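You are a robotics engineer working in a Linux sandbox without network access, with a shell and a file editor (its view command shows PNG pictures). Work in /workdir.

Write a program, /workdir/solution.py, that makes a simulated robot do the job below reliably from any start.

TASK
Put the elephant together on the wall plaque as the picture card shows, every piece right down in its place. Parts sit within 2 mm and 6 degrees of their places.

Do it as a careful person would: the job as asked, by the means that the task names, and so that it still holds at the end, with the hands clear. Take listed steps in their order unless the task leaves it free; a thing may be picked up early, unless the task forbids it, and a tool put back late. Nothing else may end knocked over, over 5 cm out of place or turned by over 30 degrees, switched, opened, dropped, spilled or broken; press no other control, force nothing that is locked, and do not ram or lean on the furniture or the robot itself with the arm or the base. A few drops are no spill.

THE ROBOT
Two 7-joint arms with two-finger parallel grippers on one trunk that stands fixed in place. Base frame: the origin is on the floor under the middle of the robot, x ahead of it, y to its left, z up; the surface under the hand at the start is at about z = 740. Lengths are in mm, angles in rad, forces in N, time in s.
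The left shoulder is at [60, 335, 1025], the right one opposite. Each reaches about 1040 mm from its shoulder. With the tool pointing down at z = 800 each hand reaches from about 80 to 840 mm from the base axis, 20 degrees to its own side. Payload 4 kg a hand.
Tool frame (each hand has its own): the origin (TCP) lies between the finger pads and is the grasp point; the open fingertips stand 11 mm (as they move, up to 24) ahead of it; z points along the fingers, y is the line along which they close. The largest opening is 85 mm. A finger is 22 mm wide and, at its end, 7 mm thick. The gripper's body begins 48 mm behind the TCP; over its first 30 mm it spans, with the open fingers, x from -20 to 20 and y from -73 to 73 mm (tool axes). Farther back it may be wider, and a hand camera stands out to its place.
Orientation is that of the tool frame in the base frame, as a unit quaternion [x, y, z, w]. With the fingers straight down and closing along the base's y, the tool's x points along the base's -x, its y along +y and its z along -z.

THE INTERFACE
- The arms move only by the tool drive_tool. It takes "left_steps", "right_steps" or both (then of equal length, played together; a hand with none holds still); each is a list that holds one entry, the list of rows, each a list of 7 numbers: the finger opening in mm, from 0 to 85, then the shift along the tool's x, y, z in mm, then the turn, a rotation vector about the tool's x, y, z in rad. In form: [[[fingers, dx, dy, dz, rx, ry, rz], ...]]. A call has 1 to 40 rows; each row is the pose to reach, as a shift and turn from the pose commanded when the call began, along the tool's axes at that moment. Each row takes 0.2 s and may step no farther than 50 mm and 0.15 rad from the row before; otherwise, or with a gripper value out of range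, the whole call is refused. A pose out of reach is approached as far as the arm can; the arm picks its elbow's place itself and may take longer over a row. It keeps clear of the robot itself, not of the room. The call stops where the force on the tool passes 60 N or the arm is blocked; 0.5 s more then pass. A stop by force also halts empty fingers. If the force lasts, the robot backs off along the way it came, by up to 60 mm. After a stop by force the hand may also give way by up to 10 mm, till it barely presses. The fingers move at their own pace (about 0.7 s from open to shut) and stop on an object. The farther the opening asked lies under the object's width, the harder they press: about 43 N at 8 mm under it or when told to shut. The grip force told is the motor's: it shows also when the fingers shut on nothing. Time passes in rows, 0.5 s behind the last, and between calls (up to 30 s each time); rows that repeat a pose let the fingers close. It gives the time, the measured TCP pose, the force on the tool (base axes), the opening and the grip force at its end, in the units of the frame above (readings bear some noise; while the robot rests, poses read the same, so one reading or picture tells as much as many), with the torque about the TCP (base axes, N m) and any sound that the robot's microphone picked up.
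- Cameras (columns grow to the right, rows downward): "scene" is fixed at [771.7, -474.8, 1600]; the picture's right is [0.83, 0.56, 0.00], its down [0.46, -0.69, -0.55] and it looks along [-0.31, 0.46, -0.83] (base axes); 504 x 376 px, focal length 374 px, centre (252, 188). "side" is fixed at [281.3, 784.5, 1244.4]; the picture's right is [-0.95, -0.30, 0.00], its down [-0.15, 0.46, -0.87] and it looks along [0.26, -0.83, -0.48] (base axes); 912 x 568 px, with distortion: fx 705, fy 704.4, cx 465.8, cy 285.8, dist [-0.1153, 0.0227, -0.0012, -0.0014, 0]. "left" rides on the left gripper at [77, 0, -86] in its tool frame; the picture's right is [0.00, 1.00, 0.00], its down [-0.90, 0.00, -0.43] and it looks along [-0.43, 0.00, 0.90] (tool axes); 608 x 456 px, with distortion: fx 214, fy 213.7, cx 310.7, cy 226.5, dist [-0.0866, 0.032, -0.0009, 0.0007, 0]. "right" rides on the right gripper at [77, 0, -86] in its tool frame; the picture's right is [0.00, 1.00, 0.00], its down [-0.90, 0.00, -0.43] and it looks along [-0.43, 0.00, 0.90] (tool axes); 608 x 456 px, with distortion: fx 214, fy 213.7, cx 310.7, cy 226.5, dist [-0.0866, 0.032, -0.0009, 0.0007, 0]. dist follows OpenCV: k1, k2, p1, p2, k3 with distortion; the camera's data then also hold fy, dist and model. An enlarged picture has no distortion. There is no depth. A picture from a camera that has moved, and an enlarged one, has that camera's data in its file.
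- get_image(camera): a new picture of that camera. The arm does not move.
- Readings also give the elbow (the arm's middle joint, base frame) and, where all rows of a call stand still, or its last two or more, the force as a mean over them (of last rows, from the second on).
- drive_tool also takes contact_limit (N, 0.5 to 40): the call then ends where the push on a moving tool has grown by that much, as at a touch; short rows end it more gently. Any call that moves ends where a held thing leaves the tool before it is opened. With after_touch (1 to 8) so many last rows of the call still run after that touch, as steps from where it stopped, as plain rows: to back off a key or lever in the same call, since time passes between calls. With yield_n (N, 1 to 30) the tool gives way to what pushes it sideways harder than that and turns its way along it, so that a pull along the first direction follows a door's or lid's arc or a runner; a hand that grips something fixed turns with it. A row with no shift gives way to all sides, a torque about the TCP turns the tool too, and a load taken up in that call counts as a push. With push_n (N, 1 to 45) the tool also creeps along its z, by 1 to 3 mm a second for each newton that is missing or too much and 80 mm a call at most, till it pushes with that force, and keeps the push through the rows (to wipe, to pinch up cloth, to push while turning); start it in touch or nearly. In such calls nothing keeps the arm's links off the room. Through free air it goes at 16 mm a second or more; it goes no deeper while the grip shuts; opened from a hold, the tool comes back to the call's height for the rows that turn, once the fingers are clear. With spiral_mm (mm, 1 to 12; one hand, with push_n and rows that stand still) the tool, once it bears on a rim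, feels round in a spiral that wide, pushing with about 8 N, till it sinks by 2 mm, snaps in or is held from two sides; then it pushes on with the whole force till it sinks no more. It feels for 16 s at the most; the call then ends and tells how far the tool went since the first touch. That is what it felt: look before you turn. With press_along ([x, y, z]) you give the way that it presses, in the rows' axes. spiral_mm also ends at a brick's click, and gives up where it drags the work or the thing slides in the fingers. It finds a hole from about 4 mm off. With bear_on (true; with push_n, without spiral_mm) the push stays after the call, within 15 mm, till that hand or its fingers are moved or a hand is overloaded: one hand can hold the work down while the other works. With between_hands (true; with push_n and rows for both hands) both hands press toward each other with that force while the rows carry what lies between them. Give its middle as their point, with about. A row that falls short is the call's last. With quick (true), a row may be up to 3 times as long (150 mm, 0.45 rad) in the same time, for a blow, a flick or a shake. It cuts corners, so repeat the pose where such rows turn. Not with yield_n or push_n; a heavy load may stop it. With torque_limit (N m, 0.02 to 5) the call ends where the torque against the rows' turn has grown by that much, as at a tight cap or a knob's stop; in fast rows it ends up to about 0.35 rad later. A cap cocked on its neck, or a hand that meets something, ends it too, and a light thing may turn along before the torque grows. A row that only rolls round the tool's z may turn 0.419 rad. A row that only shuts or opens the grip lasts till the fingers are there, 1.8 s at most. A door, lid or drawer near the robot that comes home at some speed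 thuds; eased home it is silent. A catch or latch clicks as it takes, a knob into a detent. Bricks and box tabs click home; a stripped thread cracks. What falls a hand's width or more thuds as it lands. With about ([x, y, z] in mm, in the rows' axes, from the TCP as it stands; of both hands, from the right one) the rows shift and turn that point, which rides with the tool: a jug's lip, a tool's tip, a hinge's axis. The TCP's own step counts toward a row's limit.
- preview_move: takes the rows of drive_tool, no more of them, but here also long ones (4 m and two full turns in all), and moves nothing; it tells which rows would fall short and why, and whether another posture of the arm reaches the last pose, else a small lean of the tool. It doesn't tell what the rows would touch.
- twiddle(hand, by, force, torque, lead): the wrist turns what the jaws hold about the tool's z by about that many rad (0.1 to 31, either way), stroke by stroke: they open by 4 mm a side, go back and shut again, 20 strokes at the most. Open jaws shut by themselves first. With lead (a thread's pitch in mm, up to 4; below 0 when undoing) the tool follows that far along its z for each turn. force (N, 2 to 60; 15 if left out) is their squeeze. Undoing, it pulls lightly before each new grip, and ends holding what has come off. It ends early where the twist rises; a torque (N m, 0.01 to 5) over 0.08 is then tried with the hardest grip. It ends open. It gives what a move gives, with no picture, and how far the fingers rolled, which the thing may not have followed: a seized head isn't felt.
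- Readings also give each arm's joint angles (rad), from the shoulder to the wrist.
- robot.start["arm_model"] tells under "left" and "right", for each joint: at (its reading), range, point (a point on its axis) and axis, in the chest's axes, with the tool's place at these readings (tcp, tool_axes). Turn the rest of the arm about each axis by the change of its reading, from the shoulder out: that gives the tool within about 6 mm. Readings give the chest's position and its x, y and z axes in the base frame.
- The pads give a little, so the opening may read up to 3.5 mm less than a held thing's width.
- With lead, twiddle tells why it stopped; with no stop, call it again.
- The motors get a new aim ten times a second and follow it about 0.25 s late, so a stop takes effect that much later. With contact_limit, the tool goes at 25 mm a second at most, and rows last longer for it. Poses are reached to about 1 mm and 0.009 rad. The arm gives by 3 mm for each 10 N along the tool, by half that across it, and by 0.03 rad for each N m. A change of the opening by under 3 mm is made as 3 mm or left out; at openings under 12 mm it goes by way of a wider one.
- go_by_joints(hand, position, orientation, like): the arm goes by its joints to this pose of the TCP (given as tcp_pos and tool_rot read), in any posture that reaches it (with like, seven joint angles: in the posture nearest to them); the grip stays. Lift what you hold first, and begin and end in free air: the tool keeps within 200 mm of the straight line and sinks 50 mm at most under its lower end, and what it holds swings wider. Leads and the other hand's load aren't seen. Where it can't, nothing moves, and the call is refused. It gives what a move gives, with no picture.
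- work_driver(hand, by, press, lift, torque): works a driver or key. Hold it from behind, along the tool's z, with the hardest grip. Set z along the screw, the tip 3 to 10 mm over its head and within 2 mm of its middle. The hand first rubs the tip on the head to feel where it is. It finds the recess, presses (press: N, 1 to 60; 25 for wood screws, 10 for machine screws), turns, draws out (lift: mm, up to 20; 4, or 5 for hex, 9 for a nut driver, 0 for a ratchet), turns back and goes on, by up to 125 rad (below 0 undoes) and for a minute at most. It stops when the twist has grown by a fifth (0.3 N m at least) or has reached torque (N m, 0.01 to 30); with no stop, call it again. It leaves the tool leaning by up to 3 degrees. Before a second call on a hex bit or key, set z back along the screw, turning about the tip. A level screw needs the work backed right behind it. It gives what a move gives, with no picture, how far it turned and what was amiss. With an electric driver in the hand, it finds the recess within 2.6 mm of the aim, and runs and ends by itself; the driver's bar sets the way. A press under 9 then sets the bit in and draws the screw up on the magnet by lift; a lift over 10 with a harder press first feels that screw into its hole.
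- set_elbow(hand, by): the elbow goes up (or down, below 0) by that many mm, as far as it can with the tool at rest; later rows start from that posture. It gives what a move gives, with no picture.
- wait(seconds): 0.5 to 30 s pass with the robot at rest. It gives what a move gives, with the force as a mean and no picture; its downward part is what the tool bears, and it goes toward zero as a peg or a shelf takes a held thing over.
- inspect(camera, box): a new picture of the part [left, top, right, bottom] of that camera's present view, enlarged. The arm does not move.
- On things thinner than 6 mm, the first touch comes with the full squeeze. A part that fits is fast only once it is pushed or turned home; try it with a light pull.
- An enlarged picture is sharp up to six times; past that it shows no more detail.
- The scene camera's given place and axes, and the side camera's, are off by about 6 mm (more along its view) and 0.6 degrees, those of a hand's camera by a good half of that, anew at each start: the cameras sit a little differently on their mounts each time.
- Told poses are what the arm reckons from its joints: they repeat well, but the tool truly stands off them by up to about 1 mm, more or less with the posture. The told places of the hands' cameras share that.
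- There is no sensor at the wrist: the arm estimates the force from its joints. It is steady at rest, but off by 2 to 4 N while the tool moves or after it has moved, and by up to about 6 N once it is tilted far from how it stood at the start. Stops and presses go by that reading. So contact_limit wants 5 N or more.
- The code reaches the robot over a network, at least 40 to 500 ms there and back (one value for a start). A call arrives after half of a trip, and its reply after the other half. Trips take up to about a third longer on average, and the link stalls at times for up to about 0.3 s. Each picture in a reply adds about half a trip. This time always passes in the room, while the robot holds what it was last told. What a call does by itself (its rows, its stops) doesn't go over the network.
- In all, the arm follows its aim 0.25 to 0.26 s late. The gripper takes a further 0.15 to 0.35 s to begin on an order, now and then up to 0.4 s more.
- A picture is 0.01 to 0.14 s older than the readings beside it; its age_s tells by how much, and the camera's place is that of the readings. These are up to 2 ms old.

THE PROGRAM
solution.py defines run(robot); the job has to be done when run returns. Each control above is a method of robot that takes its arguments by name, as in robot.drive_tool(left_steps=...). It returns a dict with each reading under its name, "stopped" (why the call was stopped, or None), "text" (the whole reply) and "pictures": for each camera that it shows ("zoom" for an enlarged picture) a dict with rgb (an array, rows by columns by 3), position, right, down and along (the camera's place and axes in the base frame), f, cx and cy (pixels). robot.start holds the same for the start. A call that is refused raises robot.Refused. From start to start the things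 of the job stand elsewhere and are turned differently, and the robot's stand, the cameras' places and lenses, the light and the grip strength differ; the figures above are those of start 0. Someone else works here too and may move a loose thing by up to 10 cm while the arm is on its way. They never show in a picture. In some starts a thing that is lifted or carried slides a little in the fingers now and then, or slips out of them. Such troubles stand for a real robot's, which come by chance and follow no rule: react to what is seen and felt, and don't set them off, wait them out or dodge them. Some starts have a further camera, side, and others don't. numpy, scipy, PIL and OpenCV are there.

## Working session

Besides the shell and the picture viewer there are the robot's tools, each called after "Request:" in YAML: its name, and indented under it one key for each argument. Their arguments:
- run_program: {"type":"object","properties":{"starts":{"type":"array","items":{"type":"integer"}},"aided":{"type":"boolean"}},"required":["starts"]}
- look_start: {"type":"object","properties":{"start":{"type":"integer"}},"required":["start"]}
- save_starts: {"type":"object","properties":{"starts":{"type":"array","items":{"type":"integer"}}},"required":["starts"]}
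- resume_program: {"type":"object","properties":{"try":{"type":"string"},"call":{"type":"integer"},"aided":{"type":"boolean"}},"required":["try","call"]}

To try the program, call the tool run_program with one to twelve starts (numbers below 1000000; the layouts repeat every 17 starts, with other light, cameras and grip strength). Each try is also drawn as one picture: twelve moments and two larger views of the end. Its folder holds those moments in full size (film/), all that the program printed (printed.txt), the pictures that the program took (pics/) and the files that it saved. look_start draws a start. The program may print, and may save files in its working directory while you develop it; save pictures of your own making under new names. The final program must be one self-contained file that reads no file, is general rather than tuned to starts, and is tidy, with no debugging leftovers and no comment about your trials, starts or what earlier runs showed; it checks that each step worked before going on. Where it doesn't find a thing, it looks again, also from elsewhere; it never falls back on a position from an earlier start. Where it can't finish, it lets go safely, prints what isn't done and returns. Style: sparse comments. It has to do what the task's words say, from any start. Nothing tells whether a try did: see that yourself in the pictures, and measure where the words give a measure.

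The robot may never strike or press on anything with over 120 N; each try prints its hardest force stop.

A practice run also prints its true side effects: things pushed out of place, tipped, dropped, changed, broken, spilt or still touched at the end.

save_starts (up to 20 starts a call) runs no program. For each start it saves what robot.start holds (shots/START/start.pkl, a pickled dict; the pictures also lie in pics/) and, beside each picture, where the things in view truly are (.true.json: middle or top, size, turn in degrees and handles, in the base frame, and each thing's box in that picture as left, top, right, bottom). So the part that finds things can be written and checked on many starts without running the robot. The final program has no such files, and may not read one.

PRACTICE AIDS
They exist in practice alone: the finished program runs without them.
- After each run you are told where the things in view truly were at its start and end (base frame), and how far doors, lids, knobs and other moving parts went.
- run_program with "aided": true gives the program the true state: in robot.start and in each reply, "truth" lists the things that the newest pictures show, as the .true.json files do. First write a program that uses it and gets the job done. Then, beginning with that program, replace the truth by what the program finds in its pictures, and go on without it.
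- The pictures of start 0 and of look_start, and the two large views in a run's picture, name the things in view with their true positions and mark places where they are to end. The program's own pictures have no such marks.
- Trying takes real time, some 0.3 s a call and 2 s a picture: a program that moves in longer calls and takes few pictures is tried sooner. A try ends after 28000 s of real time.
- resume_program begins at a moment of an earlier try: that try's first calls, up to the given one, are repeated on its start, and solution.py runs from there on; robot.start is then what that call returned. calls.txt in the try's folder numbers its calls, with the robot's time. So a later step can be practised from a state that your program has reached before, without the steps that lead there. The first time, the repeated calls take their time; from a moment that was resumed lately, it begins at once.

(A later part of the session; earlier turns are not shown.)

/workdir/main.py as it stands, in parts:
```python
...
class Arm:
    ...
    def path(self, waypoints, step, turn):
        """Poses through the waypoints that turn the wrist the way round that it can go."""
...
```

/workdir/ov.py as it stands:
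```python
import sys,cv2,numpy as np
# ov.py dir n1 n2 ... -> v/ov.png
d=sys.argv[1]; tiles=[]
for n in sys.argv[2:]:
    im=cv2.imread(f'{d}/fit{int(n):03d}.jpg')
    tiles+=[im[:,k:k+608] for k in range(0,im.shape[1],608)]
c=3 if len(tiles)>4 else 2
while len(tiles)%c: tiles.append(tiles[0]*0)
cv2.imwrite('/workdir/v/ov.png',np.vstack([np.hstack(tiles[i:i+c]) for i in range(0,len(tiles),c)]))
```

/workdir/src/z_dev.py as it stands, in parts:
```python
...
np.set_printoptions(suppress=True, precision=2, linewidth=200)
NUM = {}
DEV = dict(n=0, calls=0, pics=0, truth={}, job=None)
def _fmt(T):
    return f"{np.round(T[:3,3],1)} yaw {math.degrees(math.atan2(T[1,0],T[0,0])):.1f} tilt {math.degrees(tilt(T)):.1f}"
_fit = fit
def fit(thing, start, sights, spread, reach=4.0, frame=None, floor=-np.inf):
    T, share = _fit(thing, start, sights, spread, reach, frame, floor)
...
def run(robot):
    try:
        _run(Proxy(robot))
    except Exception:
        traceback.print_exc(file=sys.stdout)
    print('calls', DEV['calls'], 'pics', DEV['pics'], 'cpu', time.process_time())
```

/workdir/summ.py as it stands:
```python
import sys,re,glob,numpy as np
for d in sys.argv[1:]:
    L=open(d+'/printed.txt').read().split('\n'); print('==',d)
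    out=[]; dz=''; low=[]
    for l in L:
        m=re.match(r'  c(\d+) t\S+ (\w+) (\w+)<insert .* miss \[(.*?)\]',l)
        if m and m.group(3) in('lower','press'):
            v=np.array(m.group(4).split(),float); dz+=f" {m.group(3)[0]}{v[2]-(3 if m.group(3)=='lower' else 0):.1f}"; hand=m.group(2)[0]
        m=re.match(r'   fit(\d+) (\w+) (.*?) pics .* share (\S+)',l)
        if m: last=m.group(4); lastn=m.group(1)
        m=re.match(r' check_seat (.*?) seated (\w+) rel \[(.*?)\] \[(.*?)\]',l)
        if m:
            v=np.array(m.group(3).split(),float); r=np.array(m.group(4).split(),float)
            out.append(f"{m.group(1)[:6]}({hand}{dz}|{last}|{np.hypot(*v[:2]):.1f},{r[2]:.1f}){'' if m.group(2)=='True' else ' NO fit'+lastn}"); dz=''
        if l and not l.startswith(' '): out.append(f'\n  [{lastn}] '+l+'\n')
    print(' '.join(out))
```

Request:
run_program:
  starts: [0,1,2,3,4,5]

```text
start 0: the program ran to its end; ended at 661 s after 468 calls; force stops 0; side effects: none; picture: runs/010_start0/film.png
truly, at the start (base frame, mm): body piece middle [468.0, 219.0, 761.0], turned 168.0 degrees; head piece middle [530.0, -150.0, 762.0], turned -140.0 degrees; trunk piece middle [480.0, -291.0, 756.0], turned 91.0 degrees; front leg piece middle [610.0, 336.0, 756.0], turned -10.0 degrees; hind leg piece middle [615.0, -146.0, 756.0], turned 50.0 degrees; tail piece middle [626.0, 223.0, 756.0], turned -125.0 degrees; ear piece middle [728.0, 249.0, 753.0], turned -44.0 degrees; saddle cloth piece middle [638.0, -299.0, 753.0], turned 149.0 degrees; mirror boss middle [762.0, -242.0, 757.0], turned 43.0 degrees; wall plaque middle [590.0, 40.0, 754.0], turned -90.0 degrees; cream project board middle [640.0, 40.0, 744.0], turned -90.0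 degrees
truly, at the end (base frame, mm): body piece middle [606.0, 20.0, 768.0], turned -90.0 degrees; head piece middle [619.0, 91.0, 768.0], turned -90.0 degrees; trunk piece middle [619.0, 132.0, 762.0], turned -91.0 degrees; front leg piece middle [551.0, 52.0, 762.0], turned -90.0 degrees; hind leg piece middle [552.0, -19.0, 762.0], turned -90.0 degrees; tail piece middle [593.0, -46.0, 762.0], turned -90.0 degrees; ear piece middle [615.0, 75.0, 776.0], turned -90.0 degrees; saddle cloth piece middle [610.0, 16.0, 776.0], turned -90.0 degrees; mirror boss middle [604.0, 16.0, 780.0], turned 43.0 degrees
.1]
   pic178 right f 339 eye [ 628.   44. 1061.] call 450
   cand mirror boss []
 spot_pieces mirror boss: - cpu 0.0
  c451 t635.9 right move<travel n15  at [ 518.7 -366.   917.6] miss [-0.5 -0.2 -0.1] [ 0.  -0.1 -0. ] w1.6 j7 1.0 o85/85.2 F[-1.4, 1.6, 0.2]
   pic179 right f 376 eye [ 531. -305. 1021.] call 452
   cand mirror boss []
 spot_pieces mirror boss: - cpu 0.0
  c453 t638.5 right move<travel n9  at [ 719.4 -364.9  917.9] miss [ 0.2 -0.   0.2] [ 0.  -0.1  0. ] w1.6 j7 1.2 o85/85.2 F[-2.7, 1.6, 1.0]
   pic180 right f 375 eye [ 732. -304. 1021.] call 454
   cand mirror boss []
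 spot_pieces mirror boss: - cpu 0.0
  c455 t641.0 right move<travel n9  at [ 728.2 -164.7  917.9] miss [-0.1  0.2  0.2] [ 0.  -0.1  0. ] w2.0 j7 0.9 o85/85.2 F[-1.1, 1.1, 0.8]
   pic181 right f 375 eye [ 741. -104. 1021.] call 456
   cand mirror boss []
 spot_pieces mirror boss: - cpu 0.0
  c457 t644.2 right move<travel n12  at [ 448.4 -166.   917.7] miss [0.1 0.2 0. ] [ 0.  -0.1  0. ] w2.1 j7 0.5 o85/85.2 F[-1.1, 2.1, -0.7]
   pic182 right f 375 eye [ 461. -105. 1021.] call 458
   cand mirror boss []
 spot_pieces mirror boss: - cpu 0.0
  c459 t647.4 right move<travel n12  at [ 399.7 -379.8  999.8] miss [-0.2  0.1 -0.3] [-0.2 -0.   0.1] w0.9 j7 1.6 o85/85.2 F[-1.0, 2.6, 0.1]
  c460 t649.8 left move<travel n9  at [502.7 229.4 917.2] miss [ 0.1 -0.6 -0.5] [-0.  -0.2 -0.3] w0.9 j7 2.4 o85/84.7 F[-1.3, 1.1, -0.6]
   pic183 left f 365 eye [ 461.  189. 1014.] call 461
   cand mirror boss []
 spot_pieces mirror boss: - cpu 0.0
  c462 t653.0 left move<travel n12  at [742.2 250.5 917.8] miss [0.3 0.1 0.1] [0.2 0.1 0.1] w1.6 j7 1.6 o85/84.7 F[-0.1, -0.7, -0.6]
   pic184 left f 366 eye [ 741.  193. 1015.] call 463
   cand mirror boss []
 spot_pieces mirror boss: - cpu 0.0
  c464 t655.6 left move<travel n9  at [715.4 448.8 917.6] miss [-0.4 -0.2 -0.1] [0.2 0.2 0.2] w1.5 j7 1.7 o85/84.7 F[0.4, -1.1, -0.3]
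   pic185 left f 367 eye [ 729.  393. 1014.] call 465
   cand mirror boss []
 spot_pieces mirror boss: - cpu 0.0
  c466 t658.2 left move<travel n9  at [516.1 447.8 918. ] miss [ 0.1 -0.3  0.3] [-0.1 -0.1 -0.1] w1.4 j7 2.0 o85/84.7 F[-0.7, -0.5, -0.1]
   pic186 left f 368 eye [ 530.  392. 1015.] call 467
   cand mirror boss []
 spot_pieces mirror boss: - cpu 0.0
mirror boss: cannot be found
  c468 t661.3 left move<travel n12  at [ 400.4  379.9 1001.1] miss [ 0.5 -0.2  1. ] [ 0.1  0.1 -0.2] w0.9 j7 2.3 o85/84.7 F[-0.5, -0.7, -0.3]
Not in place: mirror boss
calls 468 pics 186 cpu 20.9341904

start 1: the program ran to its end; ended at 738 s after 484 calls; force stops 0; side effects: none; picture: runs/010_start1/film.png
truly, at the start (base frame, mm): body piece middle [489.0, 318.0, 762.0], turned 108.0 degrees; head piece middle [523.0, -143.0, 762.0], turned 11.0 degrees; trunk piece middle [499.0, -290.0, 756.0], turned -80.0 degrees; front leg piece middle [610.0, 336.0, 756.0], turned -10.0 degrees; hind leg piece middle [658.0, -164.0, 756.0], turned -148.0 degrees; tail piece middle [667.0, 259.0, 756.0], turned -2.0 degrees; ear piece middle [744.0, 300.0, 753.0], turned -171.0 degrees; saddle cloth piece middle [621.0, -284.0, 753.0], turned -34.0 degrees; mirror boss middle [728.0, -195.0, 757.0], turned -54.0 degrees; wall plaque middle [590.0, 40.0, 754.0], turned -90.0 degrees; cream project board middle [640.0, 40.0, 744.0], turned -90.0 degrees
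truly, at the end (base frame, mm): body piece middle [607.0, 19.0, 768.0], turned -90.0 degrees; head piece middle [620.0, 90.0, 768.0], turned -90.0 degrees; trunk piece middle [620.0, 130.0, 762.0], turned -90.0 degrees; front leg piece middle [552.0, 51.0, 762.0], turned -90.0 degrees; hind leg piece middle [553.0, -20.0, 762.0], turned -90.0 degrees; tail piece middle [594.0, -47.0, 762.0], turned -90.0 degrees; ear piece middle [616.0, 74.0, 776.0], turned -90.0 degrees; saddle cloth piece middle [610.0, 15.0, 776.0], turned -90.0 degrees; mirror boss middle [604.0, 13.0, 785.0], turned -59.0 degrees
 -0.2, -0.9]
   pic176 right f 338 eye [ 624.   40. 1058.] call 466
   cand mirror boss []
 spot_pieces mirror boss: - cpu 0.0
  c467 t711.5 right move<travel n15  at [ 516.5 -367.2  918.1] miss [-0.3 -0.2  0.2] [0.  0.  0.1] w1.6 j7 1.3 o85/85.3 F[0.0, -0.5, 0.0]
   pic177 right f 372 eye [ 524. -307. 1018.] call 468
   cand mirror boss []
 spot_pieces mirror boss: - cpu 0.0
  c469 t714.2 right move<travel n9  at [ 717.4 -367.5  917.7] miss [ 0.7 -0.3 -0.2] [0. 0. 0.] w1.6 j7 1.3 o85/85.3 F[-1.4, -0.9, 1.3]
   pic178 right f 372 eye [ 725. -307. 1018.] call 470
   cand mirror boss []
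 spot_pieces mirror boss: - cpu 0.0
  c471 t716.9 right move<travel n9  at [ 742.3 -168.4  917.8] miss [ 0.2  0.2 -0.1] [ 0. -0. -0.] w1.7 j7 1.3 o85/85.3 F[-0.3, -0.9, -0.1]
   pic179 right f 372 eye [ 734. -108. 1018.] call 472
   cand mirror boss []
 spot_pieces mirror boss: - cpu 0.0
  c473 t720.4 right move<travel n12  at [ 461.6 -168.4  918.2] miss [-0.5 -0.2  0.3] [ 0. -0.  0.] w1.8 j7 1.1 o85/85.3 F[-0.3, -0.3, -0.2]
   pic180 right f 373 eye [ 454. -108. 1018.] call 474
   cand mirror boss []
 spot_pieces mirror boss: - cpu 0.0
  c475 t723.1 right move<travel n9  at [ 400.2 -379.5  999.9] miss [0.1 0.5 0.2] [ 0.   0.3 -0.1] w0.9 j7 2.0 o85/85.3 F[-0.9, 0.2, -0.5]
  c476 t725.6 left move<travel n9  at [502.8 229.3 917.8] miss [-0.5  0.1 -0.1] [ 0.1 -0.1 -0.2] w0.9 j7 2.2 o85/85.3 F[1.1, 0.5, 1.4]
   pic181 left f 363 eye [ 458.  191. 1013.] call 477
   cand mirror boss []
 spot_pieces mirror boss: - cpu 0.0
  c478 t728.9 left move<travel n12  at [743.1 247.5 918.3] miss [ 0.3 -0.4  0.4] [-0.1 -0.  -0.2] w1.6 j7 1.6 o85/85.3 F[1.7, 1.5, 1.2]
   pic182 left f 365 eye [ 739.  189. 1014.] call 479
   cand mirror boss []
 spot_pieces mirror boss: - cpu 0.0
  c480 t731.7 left move<travel n9  at [718.3 447.  917.8] miss [ 0.7  0.4 -0.1] [-0.1  0.1  0.1] w1.5 j7 1.6 o85/85.3 F[1.5, -0.1, -0.5]
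   pic183 left f 365 eye [ 729.  390. 1013.] call 481
   cand mirror boss []
 spot_pieces mirror boss: - cpu 0.0
  c482 t734.4 left move<travel n9  at [517.9 446.9 917.6] miss [ 0.2  0.  -0.3] [-0.1  0.1 -0. ] w1.4 j7 1.8 o85/85.3 F[1.3, 0.5, 1.4]
   pic184 left f 365 eye [ 529.  390. 1013.] call 483
   cand mirror boss []
 spot_pieces mirror boss: - cpu 0.0
mirror boss: cannot be found
  c484 t737.7 left move<travel n12  at [400.  380.4 999.8] miss [-0.1  0.4  0.1] [ 0.   0.  -0.1] w0.9 j7 2.3 o85/85.3 F[0.7, 0.9, 1.0]
Not in place: ear, mirror boss
calls 484 pics 184 cpu 20.505097373

start 2: the program ran to its end; ended at 581 s after 331 calls; force stops 0; side effects: none; picture: runs/010_start2/film.png
truly, at the start (base frame, mm): body piece middle [485.0, 335.0, 762.0], turned 125.0 degrees; head piece middle [519.0, -81.0, 762.0], turned -96.0 degrees; trunk piece middle [479.0, -258.0, 755.0], turned 109.0 degrees; front leg piece middle [610.0, 386.0, 756.0], turned -10.0 degrees; hind leg piece middle [596.0, -76.0, 756.0], turned -178.0 degrees; tail piece middle [617.0, 302.0, 756.0], turned -89.0 degrees; ear piece middle [723.0, 329.0, 753.0], turned 139.0 degrees; saddle cloth piece middle [677.0, -203.0, 753.0], turned -132.0 degrees; mirror boss middle [558.0, -233.0, 757.0], turned -93.0 degrees; wall plaque middle [590.0, 90.0, 754.0], turned -90.0 degrees; cream project board middle [640.0, 90.0, 744.0], turned -90.0 degrees
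truly, at the end (base frame, mm): body piece middle [606.0, 69.0, 768.0], turned -90.0 degrees; head piece middle [619.0, 140.0, 768.0], turned -90.0 degrees; trunk piece middle [620.0, 180.0, 762.0], turned -90.0 degrees; front leg piece middle [551.0, 102.0, 762.0], turned -90.0 degrees; hind leg piece middle [552.0, 29.0, 762.0], turned -90.0 degrees; tail piece middle [593.0, 3.0, 762.0], turned -90.0 degrees; ear piece middle [615.0, 124.0, 776.0], turned -90.0 degrees; saddle cloth piece middle [609.0, 65.0, 776.0], turned -90.0 degrees; mirror boss middle [604.0, 66.0, 780.0], turned -93.0 degrees; wall plaque middle [590.0, 90.0, 754.0], turned -90.0 degrees
.3]
   pic114 right f 334 eye [ 629.   92. 1055.] call 313
   cand mirror boss []
 spot_pieces mirror boss: - cpu 0.0
  c314 t550.7 right move<travel n15  at [ 504.1 -311.8  917.6] miss [-0.1  0.1 -0.2] [-0.   0.1 -0.2] w2.0 j7 1.0 o85/85.2 F[-0.1, 0.2, 0.1]
   pic115 right f 368 eye [ 531. -258. 1014.] call 315
   cand mirror boss []
 spot_pieces mirror boss: - cpu 0.0
  c316 t553.8 right move<travel n9  at [ 704.6 -311.9  917.9] miss [ 0.2 -0.5  0.1] [-0.1  0.1 -0. ] w2.0 j7 1.0 o85/85.2 F[-1.6, -0.6, 0.9]
   pic116 right f 368 eye [ 731. -258. 1015.] call 317
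   cand mirror boss []
 spot_pieces mirror boss: - cpu 0.0
  c318 t556.9 right move<travel n9  at [ 728.2 -116.6  917.8] miss [-0.  -0.2 -0. ] [ 0.  -0.   0.1] w2.0 j7 1.0 o85/85.2 F[-0.7, 0.6, 0.5]
   pic117 right f 368 eye [ 740.  -57. 1014.] call 319
   cand mirror boss []
 spot_pieces mirror boss: - cpu 0.0
  c320 t560.6 right move<travel n12  at [ 462.9 -118.3  917.7] miss [-0.4  0.1 -0.1] [-0.1  0.2  0.2] w1.9 j7 1.0 o85/85.2 F[-0.4, 0.0, 1.5]
   pic118 right f 369 eye [ 459.  -58. 1015.] call 321
   cand mirror boss []
 spot_pieces mirror boss: - cpu 0.0
  c322 t564.2 right move<travel n12  at [ 400.1 -380.2 1000.3] miss [ 0.1 -0.1  0.6] [ 0.2 -0.3 -0.1] w0.9 j7 2.1 o85/85.2 F[-2.3, 2.9, -0.8]
  c323 t566.8 left move<travel n9  at [503.  278.8 917.8] miss [ 0.4 -0.2 -0. ] [ 0.1 -0.2 -0.1] w0.8 j7 2.4 o85/85.2 F[1.6, 0.0, 1.7]
   pic119 left f 375 eye [ 456.  241. 1020.] call 324
   cand mirror boss []
 spot_pieces mirror boss: - cpu 0.0
  c325 t570.5 left move<travel n12  at [742.  299.6 917.8] miss [-0.2  0.7 -0. ] [ 0.1  0.1 -0.1] w1.5 j7 1.7 o85/85.2 F[0.8, -1.2, -1.3]
   pic120 left f 375 eye [ 736.  240. 1021.] call 326
   cand mirror boss []
 spot_pieces mirror boss: - cpu 0.0
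  c327 t573.6 left move<travel n9  at [716.1 498.  917.8] miss [-0.3  0.4 -0. ] [ 0.1  0.1 -0. ] w1.5 j7 1.7 o85/85.2 F[1.9, 0.8, -0.2]
   pic121 left f 375 eye [ 725.  439. 1021.] call 328
   cand mirror boss []
 spot_pieces mirror boss: - cpu 0.0
  c329 t576.8 left move<travel n9  at [501.9 491.6 917.8] miss [-0.1 -0.3 -0. ] [-0.3 -0.   0.2] w1.6 j7 1.7 o85/85.2 F[0.4, 0.2, 1.2]
   pic122 left f 375 eye [ 526.  437. 1021.] call 330
   cand mirror boss []
 spot_pieces mirror boss: - cpu 0.0
mirror boss: cannot be found
  c331 t581.0 left move<travel n15  at [400.2 379.9 999.7] miss [0.2 0.  0. ] [-0.2 -0.1 -0.1] w0.9 j7 2.2 o85/85.2 F[0.9, -0.1, 1.0]
Not in place: mirror boss
calls 331 pics 122 cpu 15.686046178

start 3: the program ran to its end; ended at 460 s after 309 calls; force stops 0; side effects: none; picture: runs/010_start3/film.png
truly, at the start (base frame, mm): body piece middle [505.0, 282.0, 762.0], turned -151.0 degrees; head piece middle [520.0, -171.0, 762.0], turned -163.0 degrees; trunk piece middle [488.0, -262.0, 756.0], turned 20.0 degrees; front leg piece middle [610.0, 336.0, 756.0], turned -10.0 degrees; hind leg piece middle [615.0, -146.0, 756.0], turned 50.0 degrees; tail piece middle [626.0, 223.0, 756.0], turned -125.0 degrees; ear piece middle [726.0, 308.0, 753.0], turned -163.0 degrees; saddle cloth piece middle [634.0, -236.0, 753.0], turned -55.0 degrees; mirror boss middle [753.0, -191.0, 757.0], turned -81.0 degrees; wall plaque middle [590.0, 40.0, 754.0], turned -90.0 degrees; cream project board middle [640.0, 40.0, 744.0], turned -90.0 degrees
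truly, at the end (base frame, mm): body piece middle [607.0, 19.0, 768.0], turned -90.0 degrees; head piece middle [619.0, 89.0, 768.0], turned -90.0 degrees; trunk piece middle [619.0, 130.0, 762.0], turned -90.0 degrees; front leg piece middle [551.0, 51.0, 762.0], turned -90.0 degrees; hind leg piece middle [552.0, -21.0, 762.0], turned -90.0 degrees; tail piece middle [593.0, -47.0, 762.0], turned -90.0 degrees; ear piece middle [615.0, 73.0, 776.0], turned -89.0 degrees; saddle cloth piece middle [610.0, 16.0, 776.0], turned -90.0 degrees; mirror boss middle [604.0, 16.0, 780.0], turned -82.0 degrees
 -0.1, 1.2]
   pic111 right f 344 eye [ 629.   41. 1065.] call 291
   cand mirror boss []
 spot_pieces mirror boss: - cpu 0.0
  c292 t434.5 right move<travel n15  at [ 517.2 -366.8  917.6] miss [-0.2  0.1  0.1] [-0.1 -0.1 -0.3] w1.6 j7 1.5 o85/85.0 F[1.1, 0.4, 0.5]
   pic112 right f 381 eye [ 529. -308. 1024.] call 293
   cand mirror boss []
 spot_pieces mirror boss: - cpu 0.0
  c294 t437.1 right move<travel n9  at [ 717.7 -367.1  916.8] miss [-0.1 -0.3 -0.7] [-0.1 -0.  -0. ] w1.6 j7 1.4 o85/85.0 F[0.8, 1.6, 0.8]
   pic113 right f 380 eye [ 729. -308. 1023.] call 295
   cand mirror boss []
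 spot_pieces mirror boss: - cpu 0.0
  c296 t439.6 right move<travel n9  at [ 728.2 -166.8  916.9] miss [ 0.6 -0.  -0.6] [0.1 0.1 0.2] w1.9 j7 1.1 o85/85.0 F[1.5, 1.3, 2.4]
   pic114 right f 381 eye [ 740. -108. 1024.] call 297
   cand mirror boss []
 spot_pieces mirror boss: - cpu 0.0
  c298 t442.7 right move<travel n12  at [ 447.5 -167.3  917.9] miss [ 0.1 -0.3  0.4] [0.1 0.1 0. ] w2.1 j7 1.0 o85/85.0 F[1.4, 1.2, -0.6]
   pic115 right f 381 eye [ 460. -109. 1025.] call 299
   cand mirror boss []
 spot_pieces mirror boss: - cpu 0.0
  c300 t445.9 right move<travel n12  at [ 399.6 -380.1  999.4] miss [-0.5  0.  -0.2] [-0.2  0.1 -0.1] w0.9 j7 2.2 o85/85.0 F[1.7, -0.4, 0.2]
  c301 t448.2 left move<travel n9  at [503.3 228.6 917.3] miss [ 0.5 -0.6 -0.2] [ 0.  -0.1  0. ] w0.9 j7 2.1 o85/85.0 F[0.9, -0.2, -1.5]
   pic116 left f 368 eye [ 458.  190. 1014.] call 302
   cand mirror boss []
 spot_pieces mirror boss: - cpu 0.0
  c303 t451.4 left move<travel n12  at [742.2 248.4 916.7] miss [-0.3 -0.1 -0.8] [-0.1  0.2  0.3] w1.6 j7 1.5 o85/85.0 F[-1.3, 1.4, 0.2]
   pic117 left f 366 eye [ 737.  190. 1014.] call 304
   cand mirror boss []
 spot_pieces mirror boss: - cpu 0.0
  c305 t453.9 left move<travel n9  at [716.7 447.6 917.3] miss [-0.8  0.3 -0.2] [ 0.  -0.1  0.2] w1.5 j7 1.6 o85/85.0 F[0.0, 0.1, -0.2]
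   pic118 left f 366 eye [ 727.  389. 1014.] call 306
   cand mirror boss []
 spot_pieces mirror boss: - cpu 0.0
  c307 t456.5 left move<travel n9  at [517.6 446.8 918.2] miss [-0.  -0.4  0.7] [ 0.1 -0.1 -0.2] w1.4 j7 1.7 o85/85.0 F[2.0, 2.3, 0.4]
   pic119 left f 369 eye [ 528.  389. 1015.] call 308
   cand mirror boss []
 spot_pieces mirror boss: - cpu 0.0
mirror boss: cannot be found
  c309 t459.6 left move<travel n12  at [ 400.5  379.9 1000.2] miss [0.4 0.  0.6] [-0.1 -0.1 -0.3] w0.9 j7 2.2 o85/85.0 F[0.8, 2.5, 1.3]
Not in place: mirror boss
calls 309 pics 119 cpu 15.435918487

start 4: the program ran to its end; ended at 625 s after 405 calls; force stops 0; side effects: none; picture: runs/010_start4/film.png
truly, at the start (base frame, mm): body piece middle [518.0, 392.0, 762.0], turned -127.0 degrees; head piece middle [463.0, -119.0, 759.0], turned 84.0 degrees; trunk piece middle [516.0, -194.0, 756.0], turned 114.0 degrees; front leg piece middle [610.0, 436.0, 756.0], turned -10.0 degrees; hind leg piece middle [615.0, -46.0, 756.0], turned 50.0 degrees; tail piece middle [626.0, 323.0, 756.0], turned -125.0 degrees; ear piece middle [762.0, 364.0, 753.0], turned -127.0 degrees; saddle cloth piece middle [653.0, -206.0, 752.0], turned 105.0 degrees; mirror boss middle [776.0, -137.0, 757.0], turned -73.0 degrees; wall plaque middle [590.0, 140.0, 754.0], turned -90.0 degrees; cream project board middle [640.0, 140.0, 744.0], turned -90.0 degrees
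truly, at the end (base frame, mm): body piece middle [607.0, 119.0, 768.0], turned -90.0 degrees; head piece middle [619.0, 189.0, 768.0], turned -90.0 degrees; trunk piece middle [619.0, 230.0, 762.0], turned -90.0 degrees; front leg piece middle [552.0, 151.0, 762.0], turned -90.0 degrees; hind leg piece middle [552.0, 79.0, 762.0], turned -90.0 degrees; tail piece middle [592.0, 53.0, 762.0], turned -90.0 degrees; ear piece middle [615.0, 173.0, 776.0], turned -90.0 degrees; saddle cloth piece middle [610.0, 115.0, 776.0], turned -90.0 degrees; mirror boss middle [604.0, 115.0, 780.0], turned -73.0 degrees; wall plaque middle [590.0, 140.0, 754.0], turned -90.0 degrees; cream project board middle [640.0, 140.0, 744.0], turned -90.0 degrees
5.7 left move<travel n12  at [400.1 380.1 999.3] miss [ 0.1  0.1 -0.6] [-0.   0.3  0.2] w0.9 j7 2.2 o85/85.2 F[0.0, 0.5, -1.8]
  c388 t598.1 right move<travel n9  at [ 573.1 -249.1  917.3] miss [ 0.3  0.3 -0.4] [-0.1  0.2 -0.2] w0.8 j7 2.2 o85/85.2 F[-0.2, -1.4, 0.7]
   pic143 right f 362 eye [ 532. -210. 1011.] call 389
   cand mirror boss []
 spot_pieces mirror boss: - cpu 0.0
  c390 t601.3 right move<travel n12  at [ 732.3 -268.5  917.3] miss [-0.3  0.1 -0.4] [ 0.1 -0.3 -0. ] w1.5 j7 1.6 o85/85.2 F[-3.4, 0.2, -1.0]
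   pic144 right f 361 eye [ 731. -211. 1011.] call 391
   cand mirror boss []
 spot_pieces mirror boss: - cpu 0.0
  c392 t604.0 right move<travel n9  at [728.  -67.7 917.7] miss [ 0.3 -0.3  0. ] [-0.1 -0.   0.1] w2.1 j7 1.0 o85/85.2 F[-0.5, 0.0, 0.9]
   pic145 right f 362 eye [ 741.  -12. 1012.] call 393
   cand mirror boss []
 spot_pieces mirror boss: - cpu 0.0
  c394 t607.3 right move<travel n12  at [463.  -68.3 917.7] miss [ 0.2 -0.   0. ] [-0.1 -0.1  0.2] w2.0 j7 1.1 o85/85.2 F[0.2, -0.1, 0.1]
   pic146 right f 362 eye [ 462.  -11. 1011.] call 395
   cand mirror boss []
 spot_pieces mirror boss: - cpu 0.0
  c396 t610.6 right move<travel n12  at [ 400.3 -380.5  999.8] miss [ 0.3 -0.5 -0.1] [ 0.3 -0.   0. ] w0.9 j7 2.2 o85/85.2 F[-0.3, 0.9, 1.2]
  c397 t612.6 left move<travel n7  at [492.7 338.6 917. ] miss [ 0.6 -0.4 -0.7] [-0.1 -0.   0.1] w0.9 j7 2.0 o85/85.2 F[-1.2, 1.7, 0.4]
   pic147 left f 384 eye [ 461.  287. 1025.] call 398
   cand mirror boss []
 spot_pieces mirror boss: - cpu 0.0
  c399 t615.9 left move<travel n12  at [744.  348.8 918.6] miss [0.6 1.  0.9] [ 0.1  0.1 -0. ] w1.4 j7 1.6 o85/85.2 F[0.9, 1.1, 0.4]
   pic148 left f 386 eye [ 741.  289. 1026.] call 400
   cand mirror boss []
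 spot_pieces mirror boss: - cpu 0.0
  c401 t618.5 left move<travel n9  at [703.7 541.9 917.2] miss [-0.4  0.4 -0.5] [ 0.  -0.  -0.1] w1.6 j7 1.4 o85/85.2 F[-0.3, 2.0, 0.7]
   pic149 left f 384 eye [ 732.  488. 1025.] call 402
   cand mirror boss []
 spot_pieces mirror boss: - cpu 0.0
  c403 t621.2 left move<travel n9  at [491.4 533.2 918. ] miss [-0.2  0.1  0.3] [-0.1  0.1 -0.2] w1.7 j7 1.3 o85/85.2 F[-0.6, 1.4, 0.6]
   pic150 left f 386 eye [ 532.  489. 1026.] call 404
   cand mirror boss []
 spot_pieces mirror boss: - cpu 0.0
mirror boss: cannot be found
  c405 t625.0 left move<travel n15  at [399.5 380.4 999.6] miss [-0.5  0.4 -0.3] [0.  0.  0.1] w0.9 j7 2.1 o85/85.2 F[0.6, 0.2, -0.1]
Not in place: mirror boss
calls 405 pics 150 cpu 17.929214784

start 5: the program ran to its end; ended at 796 s after 475 calls; force stops 0; side effects: none; picture: runs/010_start5/film.png
truly, at the start (base frame, mm): body piece middle [518.0, 316.0, 762.0], turned 130.0 degrees; head piece middle [500.0, -135.0, 762.0], turned -69.0 degrees; trunk piece middle [496.0, -277.0, 756.0], turned 98.0 degrees; front leg piece middle [610.0, 336.0, 756.0], turned -10.0 degrees; hind leg piece middle [615.0, -146.0, 756.0], turned 50.0 degrees; tail piece middle [654.0, 216.0, 756.0], turned 92.0 degrees; ear piece middle [741.0, 291.0, 753.0], turned -80.0 degrees; saddle cloth piece middle [668.0, -235.0, 753.0], turned -59.0 degrees; mirror boss middle [764.0, -209.0, 757.0], turned 157.0 degrees; wall plaque middle [590.0, 40.0, 754.0], turned -90.0 degrees; cream project board middle [640.0, 40.0, 744.0], turned -90.0 degrees
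truly, at the end (base frame, mm): body piece middle [606.0, 19.0, 768.0], turned -90.0 degrees; head piece middle [619.0, 90.0, 768.0], turned -91.0 degrees; trunk piece middle [619.0, 130.0, 762.0], turned -90.0 degrees; front leg piece middle [551.0, 51.0, 762.0], turned -90.0 degrees; hind leg piece middle [552.0, -20.0, 762.0], turned -90.0 degrees; tail piece middle [592.0, -46.0, 762.0], turned -91.0 degrees; ear piece middle [616.0, 74.0, 776.0], turned -90.0 degrees; saddle cloth piece middle [609.0, 16.0, 776.0], turned -90.0 degrees; mirror boss middle [604.0, 16.0, 780.0], turned -108.0 degrees
7, 0.4, 0.6]
   pic146 right f 334 eye [ 630.   41. 1057.] call 457
   cand mirror boss []
 spot_pieces mirror boss: - cpu 0.0
  c458 t767.8 right move<travel n15  at [ 518.1 -367.3  918.7] miss [0.1 0.  0.7] [-0.1 -0.2  0. ] w1.6 j7 1.0 o85/85.3 F[0.3, 1.9, 0.1]
   pic147 right f 369 eye [ 530. -309. 1018.] call 459
   cand mirror boss []
 spot_pieces mirror boss: - cpu 0.0
  c460 t770.7 right move<travel n9  at [ 718.3 -367.1  918. ] miss [ 0.3 -0.1 -0. ] [-0.1 -0.2 -0. ] w1.6 j7 1.2 o85/85.3 F[-1.5, 1.5, 0.2]
   pic148 right f 368 eye [ 730. -309. 1017.] call 461
   cand mirror boss []
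 spot_pieces mirror boss: - cpu 0.0
  c462 t773.6 right move<travel n9  at [ 727.5 -167.2  918.2] miss [-0.1 -0.3  0.2] [0.2 0.2 0. ] w1.9 j7 0.9 o85/85.3 F[-1.8, -0.5, 1.1]
   pic149 right f 370 eye [ 740. -110. 1018.] call 463
   cand mirror boss []
 spot_pieces mirror boss: - cpu 0.0
  c464 t777.0 right move<travel n12  at [ 448.1 -168.1  917.9] miss [ 0.5 -0.6 -0.1] [0.1 0.2 0. ] w2.1 j7 0.6 o85/85.3 F[0.3, -0.3, 1.3]
   pic150 right f 370 eye [ 461. -111. 1017.] call 465
   cand mirror boss []
 spot_pieces mirror boss: - cpu 0.0
  c466 t780.5 right move<travel n12  at [ 400.1 -380.3  999.8] miss [-0.1 -0.3  0. ] [ 0.1  0.1 -0.1] w0.9 j7 1.6 o85/85.3 F[-0.4, 1.6, 0.3]
  c467 t783.0 left move<travel n9  at [503.3 228.6 917.8] miss [ 0.4 -0.  -0.3] [ 0.1 -0.1  0.1] w0.9 j7 1.9 o85/84.8 F[1.0, -0.2, 0.1]
   pic151 left f 366 eye [ 460.  192. 1016.] call 468
   cand mirror boss []
 spot_pieces mirror boss: - cpu 0.0
  c469 t786.4 left move<travel n12  at [743.2 248.5 918. ] miss [ 0.5  0.3 -0.1] [-0.1 -0.  -0.1] w1.6 j7 1.5 o85/84.8 F[0.3, -0.3, -0.1]
   pic152 left f 368 eye [ 739.  192. 1016.] call 470
   cand mirror boss []
 spot_pieces mirror boss: - cpu 0.0
  c471 t789.5 left move<travel n9  at [716.5 447.2 917.7] miss [-0.5  0.2 -0.4] [0.2 0.1 0. ] w1.5 j7 1.5 o85/84.8 F[0.6, -0.4, -0.8]
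   pic153 left f 368 eye [ 727.  392. 1016.] call 472
   cand mirror boss []
 spot_pieces mirror boss: - cpu 0.0
  c473 t792.4 left move<travel n9  at [516.9 446.3 917.9] miss [-0.1 -0.3 -0.2] [0.2 0.1 0. ] w1.4 j7 1.5 o85/84.8 F[1.6, -0.7, -1.3]
   pic154 left f 368 eye [ 527.  391. 1016.] call 474
   cand mirror boss []
 spot_pieces mirror boss: - cpu 0.0
mirror boss: cannot be found
  c475 t795.8 left move<travel n12  at [ 400.5  380.6 1000.1] miss [0.3 0.6 0.3] [-0.2  0.  -0.1] w0.9 j7 2.1 o85/84.8 F[0.3, -0.2, -0.6]
Not in place: mirror boss
calls 475 pics 154 cpu 21.314663205
```

```bash
cd /workdir && python3 summ.py runs/010_* | cut -c1-900; python3 - <<'E'
f='src/z_dev.py'; s=open(f).read()
s=s.replace("NUM = {}\n","""NUM = {}
_LOG = open('log.txt', 'w'); _print = print
def print(*a, **k):
    _print(*a, file=_LOG, flush=True)
    if not str(a[0]).startswith(' '): _print(*a)
""").replace("traceback.print_exc(file=sys.stdout)","print(traceback.format_exc())")
open(f,'w').write(s)
s=open('summ.py').read().replace("L=open(d+'/printed.txt')","L=open(d+('/log.txt' if os.path.exists(d+'/log.txt') else '/printed.txt'))").replace("import sys,","import os,sys,")
open('summ.py','w').write(s)
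E
```

```text
== runs/010_start0
tail(l l0.4|0.87|0.6,0.5) trunk(r l0.3|0.79|0.4,-0.2) head(r l0.3|0.35|0.4,0.1) NO fit79 head(l l0.3|0.95|0.5,-0.1) body(l l0.0|1.00|0.4,0.3) front (l l0.4|1.00|0.6,0.1) hind l(r l0.6|0.97|0.3,-0.1) ear(l l-0.5|0.38|0.5,0.4) NO fit157 ear(l l0.2|0.88|0.2,-0.1) 
  [203] saddle cloth: the plaque cannot be found; looking again
 
  [225] saddle cloth: the plaque cannot be found; looking again
 saddle(r l0.0|0.76|1.2,-0.1) mirror(r l4.9 p-0.9 l4.4 p-0.1 l-0.4|0.00|1.2,89.0) NO fit280 
  [282] mirror boss: it is not where it was; looking again
 
  [282] mirror boss: cannot be found
 
  [282] mirror boss: cannot be found
 
  [282] Not in place: mirror boss
 
  [282] calls 468 pics 186 cpu 20.9341904

== runs/010_start1
tail(l l0.3|0.87|0.5,0.3) trunk(r l-0.4|0.99|0.3,0.3) 
  [64] head: it is not where it was; looking again
 head(r l0.2|0.97|0.5,-0.2) body(l l0.6|0.99|0.5,0.0) front (l l0.0|0.97|0.2,0.1) hind l(r l4.1 p-4.7|0.92|0.5,0.1) ear(l l-0.1|0.35|1.5,-1.1) NO fit151 ear(l l-0.2|0.36|1.9,-0.1) NO fit166 ear(l l7.6 p-8.2|0.34|1.7,-1.2) NO fit181 ear(l l0.0|0.35|1.5,0.2) NO fit196 ear(l l8.0 p-8.4|0.38|1.8,-1.1) NO fit211 ear(l l0.0|0.35|1.7,-0.3) NO fit226 
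  [231] ear: it is not where it was; looking again
 saddle(r l-0.3|1.00|0.7,0.1) 
  [264] mirror boss: it does not sit in the fingers as it should; looking again
 
  [264] mirror boss: cannot be found
 
  [267] ear: it is not where it was; looking again
 
  [267] ear: cannot be found
 
  [267] mirror boss: cannot be found
 
  [267] Not in place: ear, mirror boss
 
  [267] calls 484 pics 184 cpu 20.505097373

== runs/010_start2
tail(l l0.0|0.89|0.4,0.3) trunk(l l-0.1|0.92|0.3,0.2) head(l l0.2|0.93|0.2,-0.4) body(l l0.4|1.00|0.5,-0.0) front (l l-0.1|0.90|0.5,0.2) 
  [115] hind leg: it is not where it was; looking again
 hind l(r l0.0|0.97|0.5,-0.1) ear(l l-0.4|0.84|0.6,-0.3) saddle(r l-0.1|0.99|0.9,0.1) mirror(r l-0.5|0.00|0.9,92.4) NO fit183 
  [185] mirror boss: it is not where it was; looking again
 
  [185] mirror boss: cannot be found
 
  [185] mirror boss: cannot be found
 
  [185] Not in place: mirror boss
 
  [185] calls 331 pics 122 cpu 15.686046178

== runs/010_start3
tail(l l-0.1|0.90|0.6,0.2) trunk(r l-0.1|0.91|0.3,0.4) head(r l0.1|0.90|0.4,0.6) body(l l0.3|1.00|0.5,-0.0) front (l l0.3|0.99|0.5,0.2) hind l(r l-0.2|0.96|0.1,-0.1) ear(l l0.1|0.93|0.2,0.7) saddle(r l0.2|0.95|1.1,0.1) mirror(r l-0.3|0.00|1.1,89.5) NO fit176 
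  [178] mirror boss: it is not where it was; looking again
 
  [178] mirror boss: cannot be found
 
  [178] mirror boss: cannot be found
 
  [178] Not in place: mirror boss
 
  [178] calls 309 pics 119 cpu 15.435918487

== runs/010_start4
tail(l l0.4|0.89|0.8,0.0) NO fit42 tail(l l0.0|0.88|0.2,0.1) 
  [64] trunk: it slipped out of the fingers; looking again
 trunk(l l-0.1|0.97|0.4,0.4) 
  [84] head: it slipped out of the fingers; looking again
 head(l l-0.2|0.96|0.5,-0.1) body(l l4.5 p-8.3|0.99|0.5,0.2) front (l l1.1 p-1.0|0.99|0.1,-0.1) hind l(r l0.2|0.89|0.4,0.1) ear(l l-0.1|0.92|0.1,0.2) 
  [176] saddle cloth: the plaque cannot be found; looking again
 saddle(l l-0.1|1.00|0.9,0.5) mirror(r l-0.5|0.00|0.9,102.1) NO fit218 
  [220] mirror boss: it is not where it was; looking again
 
  [220] mirror boss: cannot be found
 
  [220] mirror boss: cannot be found
 
  [220] Not in place: mirror boss
 
  [220] calls 405 pics 150 cpu 17.929214784

== runs/010_start5

  [33] tail: it is not where it was; looking again
 tail(l l0.3|0.91|0.2,-0.4) trunk(l l0.6|0.95|0.2,-0.1) 
  [87] head: it slipped out of the fingers; looking again
 head(r l0.3|0.92|0.5,-0.4) 
  [110] body: it slipped out of the fingers; looking again
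 body(l l0.3|0.99|0.2,0.2) 
  [132] front leg: the fingers did not close on it; looking again
 
  [138] front leg: it slipped out of the fingers; looking again
 front (l l0.0|0.98|0.3,-0.1) hind l(r l0.2|0.91|0.6,-0.1) ear(l l-0.2|0.91|0.6,-0.3) 
  [194] saddle cloth: it slipped out of the fingers; looking again
 saddle(r l0.1|1.00|0.5,0.4) 
  [220] mirror boss: it slipped out of the fingers; looking again
 mirror(r l-0.6|0.00|0.5,89.5) NO fit255 
  [257] mirror boss: it is not where it was; looking again
 
  [257] mirror boss: cannot be found
 
  [257] mirror boss: cannot be found
 
  [257] Not in place: mirror boss
 
  [257] calls 475 pics 154 cpu 21.314663205
```

```bash
cd /workdir && python3 ov.py runs/010_start0 79 157 280 && cp v/ov.png v/ov1.png; grep -n -A32 "fit176 " runs/010_start0/printed.txt | grep -v cand | cut -c1-220 | head -50
```

```text
498:   fit176 see_grip saddle cloth pics [99] share 0.80 -> [ 637.4 -297.7  799.3] yaw 148.9 tilt 18.5 d [-0.24  0.2  -1.73] [-2.93  0.31 -0.09]
499-   fit177 see_grip saddle cloth pics [99] share 0.79 -> [ 637.3 -297.7  799.2] yaw 148.9 tilt 18.4 d [-0.24  0.33 -1.9 ] [-2.83  0.32 -0.09]
500-  c265 t390.4 right move<travel n24  at [609.1  17.8 817.3] miss [-0.6  0.2  0.2] [-0.1  0.   0.1] w0.6 j7 2.1 o43/51.6 F[-1.6, 1.3, -0.8]
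501-   pic100 right f 292 eye [523.  16. 901.] call 266
502-   fit178 track_plaque plaque pics [100] share 0.99 -> [589.   41.8 759.8] yaw -89.7 tilt 0.1 d [ 0.69 -0.85  0.29] [ 0.1   0.06 -0.32]
503-   pic101 right f 816 eye [523.  16. 901.] call 267
504-   fit179 see_grip saddle cloth pics [101] share 0.80 -> [609.7  17.7 792.8] yaw -89.1 tilt 0.3 d [-0.1   0.05  0.02] [0.26 0.08 0.1 ]
505-   fit180 see_grip saddle cloth pics [101] share 0.79 -> [609.8  17.8 792.8] yaw -89.0 tilt 0.5 d [-0.14  0.11 -0.05] [0.37 0.24 0.19]
506-  c268 t392.2 right move<insert n4  at [608.4  16.  810.1] miss [-0.3 -0.8  0.3] [-0.2 -0.1 -0.3] w0.6 j7 2.1 o43/51.6 F[-1.9, 1.3, 0.7]
507-   pic102 right f 535 eye [523.  15. 894.] call 269
508-   fit181 track_plaque plaque pics [102] share 0.23 -> [589.   41.6 759.7] yaw -89.7 tilt 0.0 d [0.17 0.03 0.19] [0.01 0.01 0.01]
509-  c270 t395.4 right move<travel n12  at [ 479.8 -149.6 1010.8] miss [-0.2  0.4  0.8] [ 0.1 -0.2  0.1] w1.4 j7 1.2 o43/51.6 F[-0.2, 1.3, 0.3]
510-   pic103 right f 317 eye [ 436.  -81. 1099.] call 271
511-   fit182 spot_plaque plaque pics [103] share 0.07 -> [591.3  49.5 758.4] yaw 89.7 tilt 0.1 d [ 7.83 -0.8  -1.61] [ 0.04  0.11 -0.56]
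512-   fit183 spot_plaque plaque pics [103] share 0.00 -> [590.6  41.7 760. ] yaw -89.7 tilt 0.0 d [0. 0. 0.] [ 0.  0. -0.]
513-   pic104 right f 201 eye [ 436.  -81. 1099.] call 272
514-   fit184 spot_plaque plaque pics [104] share 0.07 -> [589.1  46.  761.1] yaw 90.4 tilt 0.1 d [3.21 1.73 1.13] [ 0.09 -0.   -0.12]
515-   fit185 spot_plaque plaque pics [104] share 0.07 -> [590.8  42.5 759.7] yaw -89.5 tilt 0.0 d [ 0.33 -0.09 -0.27] [-0.01 -0.01 -0.02]
516-  c273 t397.7 right move<travel n7  at [ 519.7    0.1 1010.8] miss [-0.3  0.1  0.8] [ 0.2  0.  -0.1] w1.6 j7 1.1 o43/51.6 F[-0.6, 0.9, 0.2]
517-   pic105 right f 284 eye [ 476.   68. 1100.] call 274
518-   fit186 spot_plaque plaque pics [105] share 0.05 -> [587.1  40.  758.2] yaw 91.9 tilt 0.0 d [-2.49  4.33 -1.77] [0.   0.03 1.56]
519-   fit187 spot_plaque plaque pics [105] share 0.00 -> [591.4  42.5 760. ] yaw -89.6 tilt 0.0 d [0. 0. 0.] [-0.  0.  0.]
520-   pic106 right f 201 eye [ 476.   68. 1100.] call 275
521-   fit188 spot_plaque plaque pics [106] share 0.09 -> [591.8  49.3 752.4] yaw 89.4 tilt 0.1 d [ 4.66 -0.46 -7.55] [-0.11  0.03 -1.04]
522-   fit189 spot_plaque plaque pics [106] share 0.53 -> [590.9  42.4 759.9] yaw -89.2 tilt 0.0 d [ 2.28 -0.52 -0.1 ] [ 0.   -0.    0.38]
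523-  c276 t401.1 right move<travel n12  at [610.9  18.  817.4] miss [0.  0.4 0.4] [-0.1 -0.   0.1] w0.6 j7 2.1 o43/51.6 F[-1.6, 1.4, 0.8]
524-   pic107 right f 292 eye [526.  17. 902.] call 277
525-   fit190 track_plaque plaque pics [107] share 0.99 -> [589.1  41.6 759.8] yaw -89.8 tilt 0.1 d [ 0.69 -1.79  0.23] [ 0.11  0.01 -0.56]
526-   pic108 right f 816 eye [526.  17. 902.] call 278
527-   fit191 see_grip saddle cloth pics [108] share 0.80 -> [611.4  17.9 792.9] yaw -89.0 tilt 0.2 d [-0.04 -0.01 -0.05] [-0.02  0.08 -0.03]
528-   fit192 see_grip saddle cloth pics [108] share 0.80 -> [611.4  18.  792.9] yaw -88.9 tilt 0.4 d [-0.11 -0.02 -0.04] [-0.04  0.29  0.13]
529-  c279 t402.9 right move<insert n4  at [608.7  16.9 809.7] miss [-0.1  0.2 -0.1] [-0.2  0.1  0.1] w0.6 j7 2.1 o43/51.6 F[-2.0, 1.8, 0.9]
530-   pic109 right f 535 eye [523.  16. 894.] call 280
```

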